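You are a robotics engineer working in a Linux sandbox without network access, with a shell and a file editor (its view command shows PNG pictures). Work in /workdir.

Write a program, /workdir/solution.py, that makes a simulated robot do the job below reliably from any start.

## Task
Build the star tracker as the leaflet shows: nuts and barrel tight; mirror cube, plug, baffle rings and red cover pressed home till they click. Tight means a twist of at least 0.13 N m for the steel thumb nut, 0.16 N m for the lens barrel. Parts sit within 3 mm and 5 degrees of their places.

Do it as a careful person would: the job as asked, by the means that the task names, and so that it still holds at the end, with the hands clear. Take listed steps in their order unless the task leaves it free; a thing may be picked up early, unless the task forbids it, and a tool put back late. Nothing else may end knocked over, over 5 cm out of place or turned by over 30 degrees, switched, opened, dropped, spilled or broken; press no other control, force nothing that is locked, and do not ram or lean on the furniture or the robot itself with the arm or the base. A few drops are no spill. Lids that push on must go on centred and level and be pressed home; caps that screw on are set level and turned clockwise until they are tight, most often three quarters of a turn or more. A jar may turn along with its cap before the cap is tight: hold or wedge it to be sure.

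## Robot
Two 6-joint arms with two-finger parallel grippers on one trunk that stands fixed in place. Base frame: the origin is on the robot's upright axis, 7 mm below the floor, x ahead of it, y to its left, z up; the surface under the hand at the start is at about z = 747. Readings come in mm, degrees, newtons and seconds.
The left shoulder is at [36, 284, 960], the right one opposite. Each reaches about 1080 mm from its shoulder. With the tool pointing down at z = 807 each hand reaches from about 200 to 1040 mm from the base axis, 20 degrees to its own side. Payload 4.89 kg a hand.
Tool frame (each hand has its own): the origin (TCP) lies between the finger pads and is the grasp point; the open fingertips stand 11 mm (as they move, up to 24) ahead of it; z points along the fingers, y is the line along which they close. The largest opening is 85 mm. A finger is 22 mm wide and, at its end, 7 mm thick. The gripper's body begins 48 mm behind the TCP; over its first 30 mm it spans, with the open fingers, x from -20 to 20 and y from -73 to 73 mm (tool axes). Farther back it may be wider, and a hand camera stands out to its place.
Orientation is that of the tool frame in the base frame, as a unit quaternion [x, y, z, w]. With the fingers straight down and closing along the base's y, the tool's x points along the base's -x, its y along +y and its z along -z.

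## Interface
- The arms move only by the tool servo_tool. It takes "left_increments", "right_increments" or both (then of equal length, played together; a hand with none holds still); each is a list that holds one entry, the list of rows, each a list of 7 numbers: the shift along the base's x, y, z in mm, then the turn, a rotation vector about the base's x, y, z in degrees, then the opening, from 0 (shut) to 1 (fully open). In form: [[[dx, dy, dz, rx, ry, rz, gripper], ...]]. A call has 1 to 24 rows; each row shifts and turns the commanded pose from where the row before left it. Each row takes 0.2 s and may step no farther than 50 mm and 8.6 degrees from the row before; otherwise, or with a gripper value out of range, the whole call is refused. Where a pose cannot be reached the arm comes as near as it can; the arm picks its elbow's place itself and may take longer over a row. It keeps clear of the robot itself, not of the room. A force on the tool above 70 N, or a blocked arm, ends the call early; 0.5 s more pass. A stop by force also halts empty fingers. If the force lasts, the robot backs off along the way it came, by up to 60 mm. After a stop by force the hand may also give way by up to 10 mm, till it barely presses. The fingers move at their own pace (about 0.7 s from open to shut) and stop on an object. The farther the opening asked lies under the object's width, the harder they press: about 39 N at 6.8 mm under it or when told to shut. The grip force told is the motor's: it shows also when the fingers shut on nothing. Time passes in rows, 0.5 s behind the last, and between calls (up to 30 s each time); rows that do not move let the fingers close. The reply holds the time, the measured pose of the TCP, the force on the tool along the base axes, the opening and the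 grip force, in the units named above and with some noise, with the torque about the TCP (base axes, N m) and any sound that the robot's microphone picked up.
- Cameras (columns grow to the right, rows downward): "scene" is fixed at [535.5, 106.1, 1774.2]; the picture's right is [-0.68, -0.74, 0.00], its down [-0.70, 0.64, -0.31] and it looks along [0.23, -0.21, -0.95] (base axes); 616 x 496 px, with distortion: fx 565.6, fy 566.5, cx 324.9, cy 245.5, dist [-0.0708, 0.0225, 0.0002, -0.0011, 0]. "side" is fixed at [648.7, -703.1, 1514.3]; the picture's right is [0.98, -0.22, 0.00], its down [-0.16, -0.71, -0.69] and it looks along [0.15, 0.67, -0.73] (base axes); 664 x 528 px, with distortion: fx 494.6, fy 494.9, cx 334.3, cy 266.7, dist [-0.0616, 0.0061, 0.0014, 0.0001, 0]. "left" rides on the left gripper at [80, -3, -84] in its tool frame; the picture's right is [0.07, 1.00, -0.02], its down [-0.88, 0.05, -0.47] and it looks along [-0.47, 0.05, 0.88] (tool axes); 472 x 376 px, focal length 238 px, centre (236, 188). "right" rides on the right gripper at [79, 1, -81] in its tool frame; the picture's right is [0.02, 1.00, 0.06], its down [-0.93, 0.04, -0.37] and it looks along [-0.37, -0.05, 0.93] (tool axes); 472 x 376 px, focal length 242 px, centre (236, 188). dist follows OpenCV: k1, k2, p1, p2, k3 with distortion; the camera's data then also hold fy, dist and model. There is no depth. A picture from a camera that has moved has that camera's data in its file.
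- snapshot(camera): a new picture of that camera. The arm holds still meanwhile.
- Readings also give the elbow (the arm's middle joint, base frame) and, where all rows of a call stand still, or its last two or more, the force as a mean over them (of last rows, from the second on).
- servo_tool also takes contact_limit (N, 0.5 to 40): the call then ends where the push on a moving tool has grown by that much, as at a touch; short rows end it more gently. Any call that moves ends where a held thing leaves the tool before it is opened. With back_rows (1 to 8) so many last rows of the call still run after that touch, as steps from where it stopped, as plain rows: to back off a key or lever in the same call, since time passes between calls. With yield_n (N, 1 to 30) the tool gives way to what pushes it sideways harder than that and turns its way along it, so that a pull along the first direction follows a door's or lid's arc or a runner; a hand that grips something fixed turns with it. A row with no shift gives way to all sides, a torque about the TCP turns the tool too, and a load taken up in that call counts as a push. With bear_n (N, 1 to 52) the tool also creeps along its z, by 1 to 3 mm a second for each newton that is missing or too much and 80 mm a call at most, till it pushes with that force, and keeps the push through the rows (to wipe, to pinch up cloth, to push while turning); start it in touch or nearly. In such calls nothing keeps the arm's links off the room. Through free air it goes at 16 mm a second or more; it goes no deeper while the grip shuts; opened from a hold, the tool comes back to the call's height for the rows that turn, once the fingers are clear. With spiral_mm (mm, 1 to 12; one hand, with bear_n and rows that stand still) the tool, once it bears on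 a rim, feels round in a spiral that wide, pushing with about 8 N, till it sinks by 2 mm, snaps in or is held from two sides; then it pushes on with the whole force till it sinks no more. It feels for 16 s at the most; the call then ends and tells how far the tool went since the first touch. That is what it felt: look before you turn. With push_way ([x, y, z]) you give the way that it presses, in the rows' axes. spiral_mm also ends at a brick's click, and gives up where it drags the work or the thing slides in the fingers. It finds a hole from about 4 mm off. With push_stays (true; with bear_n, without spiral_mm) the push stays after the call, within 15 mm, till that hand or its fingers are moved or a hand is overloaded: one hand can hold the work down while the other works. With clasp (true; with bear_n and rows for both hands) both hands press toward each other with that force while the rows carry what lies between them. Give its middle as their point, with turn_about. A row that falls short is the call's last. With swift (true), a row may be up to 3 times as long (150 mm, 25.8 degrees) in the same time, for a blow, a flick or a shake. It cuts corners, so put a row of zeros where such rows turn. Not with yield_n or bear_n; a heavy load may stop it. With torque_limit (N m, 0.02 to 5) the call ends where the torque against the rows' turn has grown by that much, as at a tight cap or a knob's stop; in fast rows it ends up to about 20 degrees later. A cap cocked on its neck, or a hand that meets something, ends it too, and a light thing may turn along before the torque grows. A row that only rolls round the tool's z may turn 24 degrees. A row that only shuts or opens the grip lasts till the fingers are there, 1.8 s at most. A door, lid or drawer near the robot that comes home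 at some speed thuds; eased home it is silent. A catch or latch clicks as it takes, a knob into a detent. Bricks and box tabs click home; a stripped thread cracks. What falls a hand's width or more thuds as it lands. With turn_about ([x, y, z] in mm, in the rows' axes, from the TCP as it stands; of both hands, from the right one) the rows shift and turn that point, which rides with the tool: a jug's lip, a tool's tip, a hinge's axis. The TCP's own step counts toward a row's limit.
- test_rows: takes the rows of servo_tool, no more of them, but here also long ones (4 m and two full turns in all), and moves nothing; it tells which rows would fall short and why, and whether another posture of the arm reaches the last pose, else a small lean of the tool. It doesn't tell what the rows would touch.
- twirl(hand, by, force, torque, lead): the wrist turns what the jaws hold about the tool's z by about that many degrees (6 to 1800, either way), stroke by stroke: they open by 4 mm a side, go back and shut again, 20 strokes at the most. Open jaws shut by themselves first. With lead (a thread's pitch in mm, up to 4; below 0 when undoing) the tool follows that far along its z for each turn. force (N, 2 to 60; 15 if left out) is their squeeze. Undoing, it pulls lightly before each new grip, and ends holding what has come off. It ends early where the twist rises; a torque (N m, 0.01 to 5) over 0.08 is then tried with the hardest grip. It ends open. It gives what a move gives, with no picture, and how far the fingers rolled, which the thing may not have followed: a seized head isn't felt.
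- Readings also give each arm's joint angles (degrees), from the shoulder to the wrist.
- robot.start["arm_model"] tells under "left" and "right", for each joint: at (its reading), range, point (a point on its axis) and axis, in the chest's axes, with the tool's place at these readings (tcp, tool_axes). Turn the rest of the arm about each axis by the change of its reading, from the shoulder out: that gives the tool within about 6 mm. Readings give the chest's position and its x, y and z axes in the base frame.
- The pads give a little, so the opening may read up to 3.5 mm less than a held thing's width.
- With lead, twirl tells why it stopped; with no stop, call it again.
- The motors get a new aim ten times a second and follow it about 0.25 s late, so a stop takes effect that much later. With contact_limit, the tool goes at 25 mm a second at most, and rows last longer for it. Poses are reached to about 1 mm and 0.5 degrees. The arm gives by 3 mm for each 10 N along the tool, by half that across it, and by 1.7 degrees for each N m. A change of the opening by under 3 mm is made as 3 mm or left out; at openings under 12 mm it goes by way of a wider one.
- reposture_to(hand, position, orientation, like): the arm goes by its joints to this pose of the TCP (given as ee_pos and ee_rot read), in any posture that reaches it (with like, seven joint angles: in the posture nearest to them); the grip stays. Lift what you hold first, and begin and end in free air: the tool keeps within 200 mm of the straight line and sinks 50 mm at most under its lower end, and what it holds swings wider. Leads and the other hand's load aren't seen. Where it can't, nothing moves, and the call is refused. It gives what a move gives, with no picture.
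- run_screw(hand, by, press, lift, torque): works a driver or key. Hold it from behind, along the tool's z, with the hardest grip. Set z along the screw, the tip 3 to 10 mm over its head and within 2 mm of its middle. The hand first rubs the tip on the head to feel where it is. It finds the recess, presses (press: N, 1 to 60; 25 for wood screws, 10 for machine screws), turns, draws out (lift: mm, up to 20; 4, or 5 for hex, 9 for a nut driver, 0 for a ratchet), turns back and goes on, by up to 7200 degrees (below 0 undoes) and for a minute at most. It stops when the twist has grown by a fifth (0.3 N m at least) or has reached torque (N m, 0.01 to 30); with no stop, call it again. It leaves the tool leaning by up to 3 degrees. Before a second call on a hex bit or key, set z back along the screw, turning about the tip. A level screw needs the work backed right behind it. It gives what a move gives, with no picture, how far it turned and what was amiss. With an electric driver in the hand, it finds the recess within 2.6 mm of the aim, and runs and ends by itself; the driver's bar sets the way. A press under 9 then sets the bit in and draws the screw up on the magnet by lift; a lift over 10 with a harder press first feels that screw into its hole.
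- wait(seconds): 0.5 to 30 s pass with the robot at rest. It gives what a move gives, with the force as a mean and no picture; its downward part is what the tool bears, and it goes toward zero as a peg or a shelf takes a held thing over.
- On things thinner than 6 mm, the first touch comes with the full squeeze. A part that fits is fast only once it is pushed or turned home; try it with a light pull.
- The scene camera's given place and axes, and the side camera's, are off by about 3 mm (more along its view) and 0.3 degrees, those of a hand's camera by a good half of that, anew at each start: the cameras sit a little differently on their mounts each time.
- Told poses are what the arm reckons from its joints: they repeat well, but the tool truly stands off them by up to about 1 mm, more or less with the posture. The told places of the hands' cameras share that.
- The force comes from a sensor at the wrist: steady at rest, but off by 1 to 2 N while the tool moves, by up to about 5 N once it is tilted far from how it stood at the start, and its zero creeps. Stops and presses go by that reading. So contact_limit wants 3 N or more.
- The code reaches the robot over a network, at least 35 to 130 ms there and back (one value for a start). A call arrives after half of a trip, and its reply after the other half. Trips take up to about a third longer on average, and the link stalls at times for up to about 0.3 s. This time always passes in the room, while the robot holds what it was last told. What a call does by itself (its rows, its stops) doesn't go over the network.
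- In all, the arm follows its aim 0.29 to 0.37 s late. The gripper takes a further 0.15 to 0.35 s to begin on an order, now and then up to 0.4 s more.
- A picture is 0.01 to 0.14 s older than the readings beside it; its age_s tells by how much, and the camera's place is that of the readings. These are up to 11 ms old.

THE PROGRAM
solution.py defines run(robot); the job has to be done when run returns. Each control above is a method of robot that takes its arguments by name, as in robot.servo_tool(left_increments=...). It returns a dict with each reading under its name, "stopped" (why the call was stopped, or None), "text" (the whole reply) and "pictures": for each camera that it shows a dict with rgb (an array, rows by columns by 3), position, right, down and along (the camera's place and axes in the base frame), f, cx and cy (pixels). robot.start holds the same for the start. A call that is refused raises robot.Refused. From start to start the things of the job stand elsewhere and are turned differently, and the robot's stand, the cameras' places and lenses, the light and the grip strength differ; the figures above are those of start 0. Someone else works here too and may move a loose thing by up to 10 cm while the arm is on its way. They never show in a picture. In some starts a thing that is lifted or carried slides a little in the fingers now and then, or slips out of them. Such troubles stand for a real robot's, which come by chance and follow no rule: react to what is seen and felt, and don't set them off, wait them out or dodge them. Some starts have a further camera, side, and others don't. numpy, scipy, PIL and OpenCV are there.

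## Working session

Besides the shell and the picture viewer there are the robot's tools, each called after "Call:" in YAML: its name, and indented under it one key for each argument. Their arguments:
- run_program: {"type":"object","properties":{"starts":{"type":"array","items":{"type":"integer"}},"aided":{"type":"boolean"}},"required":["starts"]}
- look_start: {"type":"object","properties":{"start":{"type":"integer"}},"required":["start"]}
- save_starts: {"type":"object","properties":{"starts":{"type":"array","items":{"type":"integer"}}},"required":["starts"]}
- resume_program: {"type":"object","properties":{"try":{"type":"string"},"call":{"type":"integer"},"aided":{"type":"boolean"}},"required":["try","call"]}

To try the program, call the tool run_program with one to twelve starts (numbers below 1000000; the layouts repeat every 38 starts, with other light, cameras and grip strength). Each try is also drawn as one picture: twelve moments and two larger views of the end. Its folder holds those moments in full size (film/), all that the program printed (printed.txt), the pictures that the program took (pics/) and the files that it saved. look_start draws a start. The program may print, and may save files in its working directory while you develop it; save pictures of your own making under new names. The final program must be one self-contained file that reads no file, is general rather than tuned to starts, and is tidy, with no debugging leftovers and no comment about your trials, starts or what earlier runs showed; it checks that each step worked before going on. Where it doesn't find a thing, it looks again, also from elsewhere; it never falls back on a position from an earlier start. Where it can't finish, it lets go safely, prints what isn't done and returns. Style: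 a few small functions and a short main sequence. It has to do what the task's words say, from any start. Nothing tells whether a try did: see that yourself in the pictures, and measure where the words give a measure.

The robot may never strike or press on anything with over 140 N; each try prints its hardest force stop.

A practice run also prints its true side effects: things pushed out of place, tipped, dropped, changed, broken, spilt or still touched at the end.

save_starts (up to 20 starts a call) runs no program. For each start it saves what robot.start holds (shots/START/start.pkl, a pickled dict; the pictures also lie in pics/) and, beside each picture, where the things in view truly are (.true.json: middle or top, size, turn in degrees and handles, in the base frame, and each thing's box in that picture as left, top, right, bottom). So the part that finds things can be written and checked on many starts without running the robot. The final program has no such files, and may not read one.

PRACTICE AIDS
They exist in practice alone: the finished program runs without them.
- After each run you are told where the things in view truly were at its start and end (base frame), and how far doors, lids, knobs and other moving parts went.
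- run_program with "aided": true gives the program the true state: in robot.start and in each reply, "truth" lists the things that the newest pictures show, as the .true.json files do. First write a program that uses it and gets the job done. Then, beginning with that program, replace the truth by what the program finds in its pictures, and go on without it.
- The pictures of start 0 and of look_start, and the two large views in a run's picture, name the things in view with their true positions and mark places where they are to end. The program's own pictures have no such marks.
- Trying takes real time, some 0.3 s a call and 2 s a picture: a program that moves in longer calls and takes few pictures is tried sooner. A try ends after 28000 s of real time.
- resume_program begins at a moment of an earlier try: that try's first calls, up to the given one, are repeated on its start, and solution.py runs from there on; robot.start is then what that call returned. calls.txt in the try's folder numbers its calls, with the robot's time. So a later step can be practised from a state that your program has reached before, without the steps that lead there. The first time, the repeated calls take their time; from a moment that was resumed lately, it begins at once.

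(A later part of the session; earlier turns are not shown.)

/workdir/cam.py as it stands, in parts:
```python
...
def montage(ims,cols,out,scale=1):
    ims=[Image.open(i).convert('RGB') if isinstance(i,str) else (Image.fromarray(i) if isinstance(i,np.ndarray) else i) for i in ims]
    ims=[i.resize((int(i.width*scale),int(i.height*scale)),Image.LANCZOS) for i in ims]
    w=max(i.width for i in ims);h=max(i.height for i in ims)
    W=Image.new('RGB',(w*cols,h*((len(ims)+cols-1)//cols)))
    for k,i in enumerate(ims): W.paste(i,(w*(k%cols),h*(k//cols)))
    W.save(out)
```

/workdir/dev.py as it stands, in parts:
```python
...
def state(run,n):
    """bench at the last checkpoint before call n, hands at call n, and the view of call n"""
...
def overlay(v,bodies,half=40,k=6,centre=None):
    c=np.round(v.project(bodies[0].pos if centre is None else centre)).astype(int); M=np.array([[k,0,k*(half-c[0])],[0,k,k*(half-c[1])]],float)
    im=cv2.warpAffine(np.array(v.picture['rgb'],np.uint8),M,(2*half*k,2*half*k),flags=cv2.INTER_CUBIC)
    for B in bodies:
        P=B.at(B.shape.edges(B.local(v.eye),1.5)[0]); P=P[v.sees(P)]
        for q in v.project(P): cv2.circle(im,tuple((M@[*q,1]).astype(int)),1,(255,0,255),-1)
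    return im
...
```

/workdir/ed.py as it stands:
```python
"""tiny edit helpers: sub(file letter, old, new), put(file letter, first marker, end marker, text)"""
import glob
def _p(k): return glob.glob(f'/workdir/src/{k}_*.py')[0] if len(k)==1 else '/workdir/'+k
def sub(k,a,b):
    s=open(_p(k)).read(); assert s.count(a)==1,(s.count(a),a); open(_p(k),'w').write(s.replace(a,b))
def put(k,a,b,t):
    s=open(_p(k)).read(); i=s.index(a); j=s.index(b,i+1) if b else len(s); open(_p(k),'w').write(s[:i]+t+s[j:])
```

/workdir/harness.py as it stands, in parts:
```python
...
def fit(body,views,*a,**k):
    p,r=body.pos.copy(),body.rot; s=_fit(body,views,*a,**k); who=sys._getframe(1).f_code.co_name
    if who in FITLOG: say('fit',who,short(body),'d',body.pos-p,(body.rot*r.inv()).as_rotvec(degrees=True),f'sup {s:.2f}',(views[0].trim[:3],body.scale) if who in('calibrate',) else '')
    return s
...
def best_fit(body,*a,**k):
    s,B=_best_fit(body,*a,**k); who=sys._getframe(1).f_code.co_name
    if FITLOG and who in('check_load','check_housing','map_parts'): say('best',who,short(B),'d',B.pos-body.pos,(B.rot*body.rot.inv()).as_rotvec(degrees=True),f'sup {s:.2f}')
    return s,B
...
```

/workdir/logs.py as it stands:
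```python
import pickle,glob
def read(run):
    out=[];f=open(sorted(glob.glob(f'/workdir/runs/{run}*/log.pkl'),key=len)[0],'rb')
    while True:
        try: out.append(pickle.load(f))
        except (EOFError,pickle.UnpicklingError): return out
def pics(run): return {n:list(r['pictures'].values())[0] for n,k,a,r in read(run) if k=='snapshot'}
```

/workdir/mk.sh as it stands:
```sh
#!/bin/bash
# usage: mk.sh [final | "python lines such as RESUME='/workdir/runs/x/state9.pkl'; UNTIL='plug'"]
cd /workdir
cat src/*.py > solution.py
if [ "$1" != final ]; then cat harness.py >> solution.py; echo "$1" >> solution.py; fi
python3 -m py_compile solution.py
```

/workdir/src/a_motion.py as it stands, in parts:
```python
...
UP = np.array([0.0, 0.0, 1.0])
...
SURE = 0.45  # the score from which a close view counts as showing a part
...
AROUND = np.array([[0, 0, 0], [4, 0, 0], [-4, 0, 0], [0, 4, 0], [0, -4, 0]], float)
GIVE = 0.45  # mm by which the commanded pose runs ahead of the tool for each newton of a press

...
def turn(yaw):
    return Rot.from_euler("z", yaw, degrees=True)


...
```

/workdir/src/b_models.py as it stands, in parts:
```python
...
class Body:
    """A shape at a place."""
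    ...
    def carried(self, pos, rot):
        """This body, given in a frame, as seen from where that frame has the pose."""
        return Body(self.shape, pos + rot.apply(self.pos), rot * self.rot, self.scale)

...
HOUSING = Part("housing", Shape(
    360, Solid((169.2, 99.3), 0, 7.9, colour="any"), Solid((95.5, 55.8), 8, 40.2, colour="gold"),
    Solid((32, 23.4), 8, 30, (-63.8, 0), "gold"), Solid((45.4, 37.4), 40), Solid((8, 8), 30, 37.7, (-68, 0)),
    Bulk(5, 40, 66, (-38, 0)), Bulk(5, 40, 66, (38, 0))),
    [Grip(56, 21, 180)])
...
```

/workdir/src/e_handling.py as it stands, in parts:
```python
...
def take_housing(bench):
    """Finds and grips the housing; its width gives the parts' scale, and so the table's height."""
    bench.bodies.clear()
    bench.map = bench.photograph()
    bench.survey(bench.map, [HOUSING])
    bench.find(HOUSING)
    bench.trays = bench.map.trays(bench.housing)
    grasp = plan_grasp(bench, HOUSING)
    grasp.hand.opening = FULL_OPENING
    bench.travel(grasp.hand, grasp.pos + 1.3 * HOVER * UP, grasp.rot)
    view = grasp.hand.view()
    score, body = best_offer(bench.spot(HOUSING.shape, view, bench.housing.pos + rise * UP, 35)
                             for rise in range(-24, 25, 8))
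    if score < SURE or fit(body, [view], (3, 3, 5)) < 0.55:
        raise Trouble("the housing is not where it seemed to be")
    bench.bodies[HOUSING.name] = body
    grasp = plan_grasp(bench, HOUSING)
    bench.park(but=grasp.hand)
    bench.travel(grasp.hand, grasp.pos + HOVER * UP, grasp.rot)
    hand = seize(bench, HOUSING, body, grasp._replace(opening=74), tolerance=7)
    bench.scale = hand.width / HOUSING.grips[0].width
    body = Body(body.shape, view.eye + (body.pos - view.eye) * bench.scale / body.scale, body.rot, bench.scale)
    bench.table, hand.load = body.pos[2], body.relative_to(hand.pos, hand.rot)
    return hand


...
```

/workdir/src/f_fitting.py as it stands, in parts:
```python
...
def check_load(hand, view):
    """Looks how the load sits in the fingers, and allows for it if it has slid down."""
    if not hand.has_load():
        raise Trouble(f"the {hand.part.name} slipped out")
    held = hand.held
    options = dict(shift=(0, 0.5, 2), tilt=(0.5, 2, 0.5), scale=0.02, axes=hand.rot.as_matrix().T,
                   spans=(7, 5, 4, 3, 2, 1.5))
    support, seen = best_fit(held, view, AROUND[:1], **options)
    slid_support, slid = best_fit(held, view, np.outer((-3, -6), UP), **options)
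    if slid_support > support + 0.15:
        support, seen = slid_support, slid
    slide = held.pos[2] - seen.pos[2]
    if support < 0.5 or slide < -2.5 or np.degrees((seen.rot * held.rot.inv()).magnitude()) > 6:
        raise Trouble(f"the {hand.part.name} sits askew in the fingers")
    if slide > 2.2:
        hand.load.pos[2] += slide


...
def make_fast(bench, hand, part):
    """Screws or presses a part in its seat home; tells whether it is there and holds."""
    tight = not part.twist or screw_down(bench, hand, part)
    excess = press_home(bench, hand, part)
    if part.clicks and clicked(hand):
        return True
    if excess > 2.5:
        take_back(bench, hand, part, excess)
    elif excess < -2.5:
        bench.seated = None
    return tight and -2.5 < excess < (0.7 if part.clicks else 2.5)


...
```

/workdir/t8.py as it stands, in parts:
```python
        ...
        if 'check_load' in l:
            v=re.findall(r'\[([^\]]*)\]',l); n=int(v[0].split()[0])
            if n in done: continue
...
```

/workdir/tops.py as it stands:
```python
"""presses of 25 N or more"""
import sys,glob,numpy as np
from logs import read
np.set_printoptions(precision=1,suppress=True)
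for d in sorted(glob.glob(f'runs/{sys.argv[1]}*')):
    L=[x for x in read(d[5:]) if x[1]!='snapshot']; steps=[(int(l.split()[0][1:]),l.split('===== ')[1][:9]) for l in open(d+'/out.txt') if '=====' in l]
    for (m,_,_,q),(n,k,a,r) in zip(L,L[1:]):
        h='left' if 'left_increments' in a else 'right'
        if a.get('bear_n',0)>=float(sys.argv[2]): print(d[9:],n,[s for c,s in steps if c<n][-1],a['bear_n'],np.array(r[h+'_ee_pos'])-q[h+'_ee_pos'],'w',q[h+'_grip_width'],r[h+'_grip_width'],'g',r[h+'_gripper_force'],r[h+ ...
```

```bash
cd /workdir && sed -n '1,/===== detector/p' runs/016_start9/out.txt | sed 's/  */ /g' | grep -v "spot H" | cut -c1-170 | tail -12; python3 - <<'E'
exec(open('dev.py').read())
L=read('016_start9'); print([(n,a.get('camera')) for n,k,a,r in L if k=='snapshot'][:14])
b,h,v=state('016_start9',33); B=Body(HOUSING.shape,[714.3,25.1,749.9],turn(-114.5),.96)
i1=overlay(v,[B],150,2)
b,h,v=state('016_start9',45); B=Body(HOUSING.shape,[764.4,-25.2,747.8],turn(-165),.971)
i2=overlay(v,[B],150,2)
for dz in (-4,-2,0,2,4):
    s,C=best_fit(B.carried(dz*UP,turn(0)),v,np.vstack([AROUND, 2.2 * AROUND[1:]]), spans=(8, 6, 4, 3, 2, 1.5)); print(dz,s,C.pos)
montage([i1,i2],2,'v/b.png',1)
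E
```

```text
[51 196s] plan_grasp housing -> right c2.1 [760.3 -22.8 788.3] [ 0. 0. 16.] o12 True 
[54 211s] fit take_housing [767.8 -21.7 744.1]/-165.2 d [-0.3 0.2 4.3] [ 0. 0. -0.3] sup 0.93 
[54 211s] plan_grasp housing -> right c0.0 [767.8 -21.7 784.6] [ 0. 0. 14.8] o12 True 
[59 232s] seize housing [767.8 -21.7 744.1]/-165.2 right c0.0 [767.8 -21.7 784.6] [ 0. 0. 14.8] o20 True {'tolerance': 7} -> r[768.1 -21.6 785.3]w54.4 
[59 232s] best map_parts [760.6 -23.1 744.1]/-164.8 d [-1.1 0.1 0. ] [ 0. 0. -0.8] sup 0.91
[59 232s] survey -> {'detector board': '[877.2 212.4 748.4]/48.0', 'lens mount': '[847.2 379.8 748.4]/88.0', 'far thumb nut': '[696. 199.8 748.4]/0.0', 'near thumb nut': 
[59 232s] work_place -> [764.4 -25.2 744.1]/-165.0 
[64 253s] set_down r[765.2 -25. 814.9]w66.9 [764.4 -25.2 744.1] -> 
[68 258s] feel_height r[765. -22.8 810.4]w38.1 -> 
[76 274s] fit calibrate [760. -26.4 749.3]/-165.7 d [-4.6 -3.2 0. ] [ 0. 0. -0.1] sup 0.90 (array([-2.4, -1.5, -7.2]), np.float64(0.9714285714285714))
[87 299s] fit calibrate [759.8 -27.3 749.3]/-165.6 d [-0.2 -0.8 0. ] [0. 0. 0.1] sup 0.93 (array([ 0.6, -0.2, 1.2]), np.float64(0.9714285714285714))
[87 299s] ===== detector board 10:33:02 cpu 135
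[(3, 'scene'), (6, 'right'), (12, 'scene'), (15, 'right'), (21, 'scene'), (24, 'right'), (30, 'scene'), (33, 'right'), (45, 'right'), (51, 'scene'), (54, 'right'), (66, 'right'), (70, 'right'), (72, 'right')]
-4 0.8630573248407644 [767.6 -21.2 743.8]
-2 0.856687898089172 [767.3 -21.2 745.8]
0 0.4864433811802233 [767.5 -21.8 747.8]
2 0.4274322169059011 [766.3 -22.9 749.8]
4 0.521669341894061 [766.  -23.6 751.8]
```

View /workdir/v/b.png

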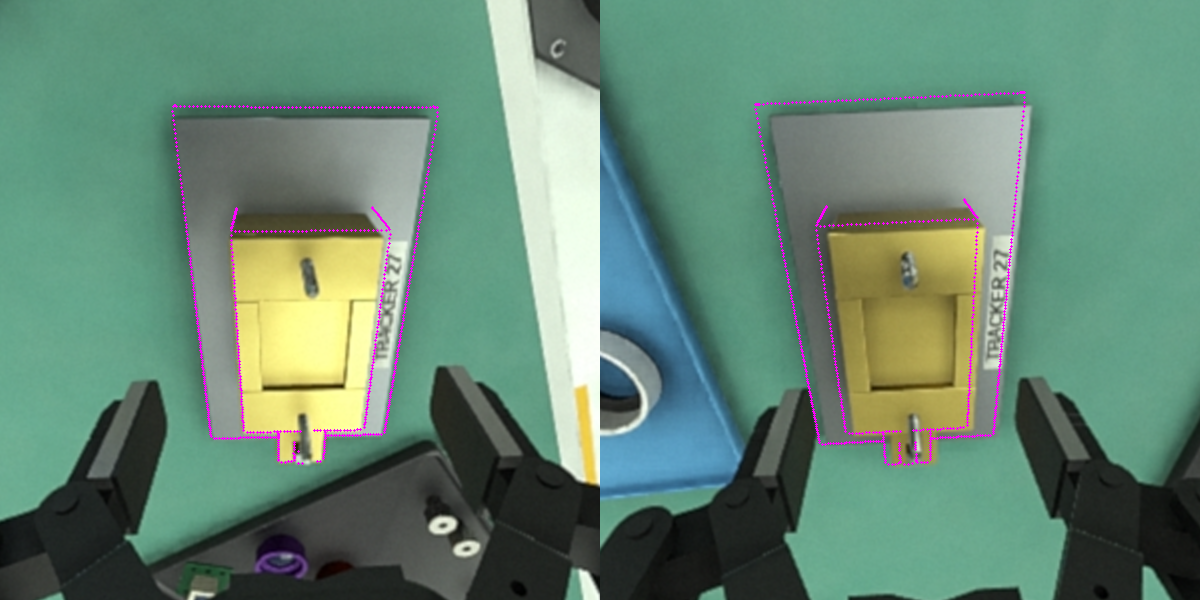

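```bash
cd /workdir && cat > t10.py <<'E'
exec(open('dev.py').read())
import re
for d in sorted(glob.glob('runs/01[2-6]*')):
    l=next((l for l in open(d+'/out.txt') if 'fit take_housing' in l),None)
    if not l: continue
    v=re.findall(r'\[([^\]]*)\]',l); n=int(v[0].split()[0]); pos=np.array(v[1].split(),float)-np.array(v[2].split(),float); yaw=float(l.split(']/')[1].split()[0])
    b,h,view=state(d[5:],n); B=Body(HOUSING.shape,pos,turn(yaw),.96)
    s,C=best_fit(B,view,np.outer((-6,-3,0,3,6),UP),shift=(3,3,5),spans=(8,6,4,3,2,1.5))
    cal=[re.findall(r'array\((\[.*?\])',x)[0] for x in open(d+'/out.txt') if 'fit calibrate' in x]
    sp=[x.split('===== ')[1][:6] if '=====' in x else '*' for x in open(d+'/out.txt') if '=====' in x or 'spiral' in x]
    print(d[5:],l.split('sup')[1][:5],f'{s:.2f}',C.pos-np.array(v[1].split(),float),*[c.replace(' ','') for c in cal],[a for a,c in zip(sp,sp[1:]) if c=='*'])
E
python3 t10.py; python3 tops.py 016 27 | awk '{print $3,$4,$5}' | sed 's/\[.*//' | sort | uniq -c
```

```text
013_start14  0.93 0.93 [ 0.   0.  -0.1] [0.,0.,0.] [-0.4,-1.2,1.4] [0.,0.,0.] [1.2,1.1,-3.3] []
013_start18  0.85 0.85 [0. 0. 0.] [0.,0.,0.] [-0.3,-0.4,-1.2] [0.,0.,0.] [-1.3,-2.2,-0.5] [0.,0.,0.] [-0.1,-1.2,0.1] []
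013_start2  0.95 0.95 [-0. -0.  0.] [0.,0.,0.] [-1.,-0.7,-1.6] [0.,0.,0.] [0.1,0.5,-2.6] []
013_start24  0.89 0.89 [ 0. -0. -0.] [0.,0.,0.] [-0.2,0.4,-0.5] [0.,0.,0.] [-1.1,1.8,-4.4] []
013_start31  0.81 0.81 [-0.  -0.  -0.1] [0.,0.,0.] [0.2,-1.7,0.6] [0.,0.,0.] [-0.1,0.8,-2.1] []
013_start8  0.94 0.94 [ 0. -0.  0.] [0.,0.,0.] [-0.9,0.1,-0.2] [0.,0.,0.] [-0.5,0.7,-1.] []
014_start14  0.89 0.88 [-0.  -0.  -0.1] [-0.5,-1.9,0.4] [1.2,0.7,-4.4] ['detect', 'purple', 'smalle', 'large ']
014_start18  0.83 0.83 [-0. -0.  0.] [-1.1,-2.4,-1.6] [-0.7,-1.,-0.4] []
014_start2  0.98 0.98 [ 0. -0. -0.] [-0.8,-0.6,-1.8] [-0.1,0.7,-2.6] ['detect', 'mirror', 'larges']
014_start24  0.90 0.89 [ 0.  -0.  -0.1] [0.1,0.2,-0.] [-1.,1.3,-4.2] ['detect']
014_start31  0.84 0.83 [ 0. -0. -0.] [0.2,-1.3,0.5] [0.1,0.6,-2.2] []
014_start8  0.92 0.92 [ 0.  -0.1  0. ] [-1.,0.1,-0.6] [-0.6,0.5,-1.2] ['detect']
016_start10  0.98 0.98 [0. 0. 0.] [-0.5,-2.2,0.5] [-0.6,0.5,-3.1] ['far th']
016_start11  0.89 0.90 [ 0. -0. -0.] [-0.8,0.2,-9.] [-0.7,1.3,5.1] ['mirror']
016_start12  0.89 0.91 [-0.  -0.   0.1] [0.5,0.3,0.2] [-0.8,0.2,1.1] ['smalle', 'small ', 'large ']
016_start13  0.71 0.84 [-0.  -0.1  0.8] [-0.3,-1.5,-4.7] [-1.,0.,1.1] ['detect', 'larges']
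016_start15  0.79 0.79 [ 0.   0.  -0.1] [-0.4,-1.8,-3.1] [-0.3,-1.2,3.1] ['detect']
016_start18  0.84 0.84 [-0.  0. -0.] [-1.4,-2.6,-1.3] [-0.2,-1.,0.] ['detect']
016_start3  1.00 1.00 [ 0. -0. -0.] [1.7,-2.,-4.3] [-1.2,1.8,-1.9] ['detect', 'large ']
016_start31  0.82 0.82 [ 0.1  0.1 -0.2] [0.2,-1.1,0.6] [-0.5,1.,-2.2] ['detect', 'lens m', 'near t']
016_start4  0.85 0.85 [ 0.  -0.  -0.1] [-2.1,2.1,-3.1] [-0.7,0.3,-1.1] ['detect']
016_start6  0.86 0.86 [-0.   0.  -0.1] [-0.2,-1.3,0.] [0.8,0.4,-0.2] ['detect', 'mirror', 'smalle', 'large ', 'larges']
016_start7  0.91 0.91 [ 0. -0. -0.] [0.2,-0.4,-1.3] [-0.7,1.3,-3.2] ['detect', 'near t']
016_start9  0.53 0.98 [ 1.8  2.6 -3.4] [-2.4,-1.5,-7.2] [0.6,-0.2,1.2] []
      5 large baf 27
      2 large baf 36
      4 largest b 27
      2 largest b 36
      4 mirror cu 27
      1 plug 10:3 33
      3 red cover 27
      6 small baf 27
      6 small baf 36
      1 small baf 45
      5 smallest 27 
      4 smallest 36 
```

```bash
cd /workdir && python3 - <<'E'
from ed import *
sub('e','''    if score < SURE or fit(body, [view], (3, 3, 5)) < 0.55:
        raise''','''    if body is not None:
        score, body = best_fit(body, view, np.outer((-6, -3, 0, 3, 6), UP), shift=(3, 3, 5), spans=WIDE_SPANS)
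    if score < 0.6:
        raise''')
sub('e',"2.2 * AROUND[1:]]), spans=(8, 6, 4, 3, 2, 1.5))","2.2 * AROUND[1:]]), spans=WIDE_SPANS)")
sub('f','''axes=hand.rot.as_matrix().T,
                   spans=(7, 5, 4, 3, 2, 1.5))''','axes=hand.rot.as_matrix().T, spans=WIDE_SPANS)')
sub('a',"GIVE = 0.45","WIDE_SPANS = (8, 6, 4, 3, 2, 1.5)  # how many pixels away an edge is looked for, round by round\nGIVE = 0.45")
E
for s in 3 4 6 7 13 15 18 31 9 10; do echo "== $s"; sed -n '/===== detector/,/===== lens mount/p' runs/016_start$s/out.txt | grep -E 'line_up|press |press_home|Trying' | sed 's/np.float64//; s/array//; s/  */ /g; s/\[-0. -0. -1.\]//' | cut -c1-125; done; python3 - <<'E'
from logs import read
for s in (3,4,6):
  for n,k,a,r in read(f'016_start{s}'):
    if a.get('spiral_mm'): print(s,n,[l for l in r['text'].split('\n') if 'spiral' in l or 'felt' in l or 'first touch' in l])
E
```

```text
== 3
[61 150s] line_up l[748.3 -35.6 807.8]w16.8  -> [748.2 -35.7 800.3] 
[63 153s] press l[748.3 -35.7 802.1]w16.8 8 -> [ 0.6 -0.8 7.3] [0.02, 0.11, 0.03]
[69 160s] press_home l[748.7 -36.3 822.6]w15.6 detector board -> 3.00 
Trying again: the detector board is not home
[93 198s] line_up l[749. -36.5 805.8]w16.8  -> [748.9 -36.8 798.2] 
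[95 201s] press l[748.7 -36.8 802.3]w16.8 8 -> [-1.3 -0.3 7.6] [0.22, 0.11, 0.04]
[96 218s] press l[749.9 -36.3 795.8]w16.8 10 {'spiral_mm': 3} -> [-7.1 -3.9 7.9] [0.0, 0.04, -0.08]
[101 224s] press_home l[751.3 -35.9 819.1]w15.6 detector board -> 0.10 
== 4
[55 144s] line_up l[763.4 -13.7 800.7]w16.7  -> [763.8 -13.8 793.2] 
[57 148s] press l[764. -14. 797.2]w16.7 8 -> [-1.2 0.6 8. ] [-0.04, 0.07, 0.0]
[58 164s] press l[763.4 -12.5 790.7]w16.7 10 {'spiral_mm': 3} -> [-4.9 2.3 8.8] [0.24, -0.01, -0.16]
[63 171s] press_home l[764.6 -12.2 815.6]w16.3 detector board -> -0.71 
== 6
[70 210s] line_up l[764.7 -23.4 819.7]w17.7  -> [764.8 -23.9 811.8] 
[72 214s] press l[764.9 -23.6 816.4]w17.7 8 -> [0.2 0.4 7.9] [0.02, 0.22, -0.01]
[73 218s] press l[765.7 -25. 811.3]w17.7 10 {'spiral_mm': 3} -> [-0.5 0.9 2.2] [-0.06, 0.01, 0.0]
[78 225s] press_home l[766.7 -25.5 833.3]w16.5 detector board -> -0.01 
== 7
[55 153s] line_up l[732.7 28.2 815.2]w17.3  -> [733.3 27.9 807.1] 
[57 157s] press l[732.8 28.2 812.5]w17.3 8 -> [-0.9 0.3 8.5] [0.13, 0.19, 0.0]
[58 169s] press l[731.2 35.7 807.3]w17.3 10 {'spiral_mm': 3} -> [-0.3 0.4 0.7] [0.02, -0.04, -0.03]
[63 176s] press_home l[732. 34.7 829.8]w16.0 detector board -> 0.04 
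== 13
[66 171s] line_up l[766.4 -26.1 810.1]w18.0  -> [766. -25.7 802.9] 
[68 174s] press l[767. -26.4 807.5]w18.0 8 -> [-0.6 0.2 8.3] [0.11, 0.07, 0.04]
[69 178s] press l[765.3 -24. 802.5]w18.0 10 {'spiral_mm': 3} -> [0.9 0.1 1.7] [-0.07, 0.12, 0.01]
[74 186s] press_home l[764.7 -24.1 824.6]w15.9 detector board -> 0.15 
== 15
[66 170s] line_up l[764.8 -24.3 811.7]w17.9  -> [764.9 -25.2 803.8] 
[68 173s] press l[764.9 -24.3 808.9]w17.9 8 -> [-0.9 0.9 8.1] [-0.03, 0.28, -0.03]
[69 178s] press l[763.6 -25.8 803.9]w17.9 10 {'spiral_mm': 3} -> [0.1 0.3 1. ] [-0.06, 0.02, 0.0]
[74 185s] press_home l[764.5 -25.2 825.9]w15.7 detector board -> -0.40 
== 18
[79 246s] line_up r[ 766. -123.8 804.1]w17.3  -> [ 765.7 -124.3 796.5] 
[81 249s] press r[ 766.1 -124.1 800.7]w17.3 8 -> [-1.4 -0.9 7.6] [0.05, 0.12, 0.03]
[82 262s] press r[ 767.8 -122.6 795.1]w17.3 10 {'spiral_mm': 3} -> [-0.6 -0.4 1.3] [0.01, -0.07, 0.01]
[87 269s] press_home r[ 767.9 -123.3 818.3]w16.0 detector board -> -0.18 
== 31
[67 184s] line_up r[ 699.5 -185.5 811.8]w17.6  -> [ 698.5 -185.7 803.4] 
[69 187s] press r[ 699.6 -185.4 808. ]w17.6 8 -> [-1.6 -0.5 7.1] [-0.07, -0.08, -0.03]
[70 204s] press r[ 691.3 -183.5 802. ]w17.9 10 {'spiral_mm': 3} -> [-3.4 -4.5 8.4] [0.01, 0.39, -0.3]
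[75 212s] press_home r[ 691.4 -182.3 826.7]w15.6 detector board -> 0.45 
== 9
[99 318s] line_up l[760.1 -26.4 821.6]w17.6  -> [759.9 -26.7 813.8] 
[101 321s] press l[760.2 -26.4 813.8]w17.6 8 -> [-2.3 1.4 7.6] [-0.21, 0.33, -0.01]
[107 329s] press_home l[759.7 -26.5 835.7]w16.3 detector board -> -0.39 
== 10
[52 143s] line_up r[ 708.2 -131.9 823. ]w17.2  -> [ 708.5 -131.7 815.2] 
[54 146s] press r[ 708.7 -132. 815.5]w17.2 8 -> [-1.3 0.6 8.4] [-0.09, -0.09, 0.02]
[60 155s] press_home r[ 708.1 -131.9 837.1]w16.4 detector board -> -0.34 
3 96 ['the left tool went since the first touch: [1.0, 0.4, -6.6]']
3 476 ['the right tool went since the first touch: [-1.5, 0.9, -2.4]']
4 58 ['the left tool went since the first touch: [-0.8, 1.5, -6.4]']
6 73 ['the left tool went since the first touch: [0.9, -1.5, -5.0]']
6 281 ['the left tool went since the first touch: [0.4, 0.5, -6.0]']
6 441 ['the right tool went since the first touch: [-0.6, -0.5, -4.6]']
6 485 ['the right tool went since the first touch: [-0.6, -0.7, -2.6]']
6 509 ['the right tool went since the first touch: [0.1, -0.4, -4.7]']
```

```bash
cd /workdir && grep -h "press_home" runs/01[46]*/out.txt | sed 's/.*\]w[0-9.]* //' | awk '{k=$(NF-2); v=$NF; if(!(k in lo)||v<lo[k])lo[k]=v; if(!(k in hi)||v>hi[k])hi[k]=v; n[k]++} END{for(k in lo)print k,n[k],lo[k],hi[k]}'; python3 - <<'E'
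from ed import *
sub('f',"    if excess > 2.5:\n        take_back","    if excess > 1.8:\n        take_back")
sub('f',"(0.7 if part.clicks else 2.5)","(0.7 if part.clicks else 1.8)")
E
./mk.sh ""
```

```text
barrel 6 -1.27 0.29
cube 7 -1.07 0.06
detector 6 -> ->
cell 27 -0.49 0.84
nut 24 -5.58 0.16
board 13 -0.71 3.00
mirror 3 -> ->
red 3 -> ->
ring 24 -1.27 1.70
thumb 10 -> ->
lens 21 -> ->
baffle 12 -> ->
cover 6 -0.34 1.52
mount 12 -0.83 -0.02
```

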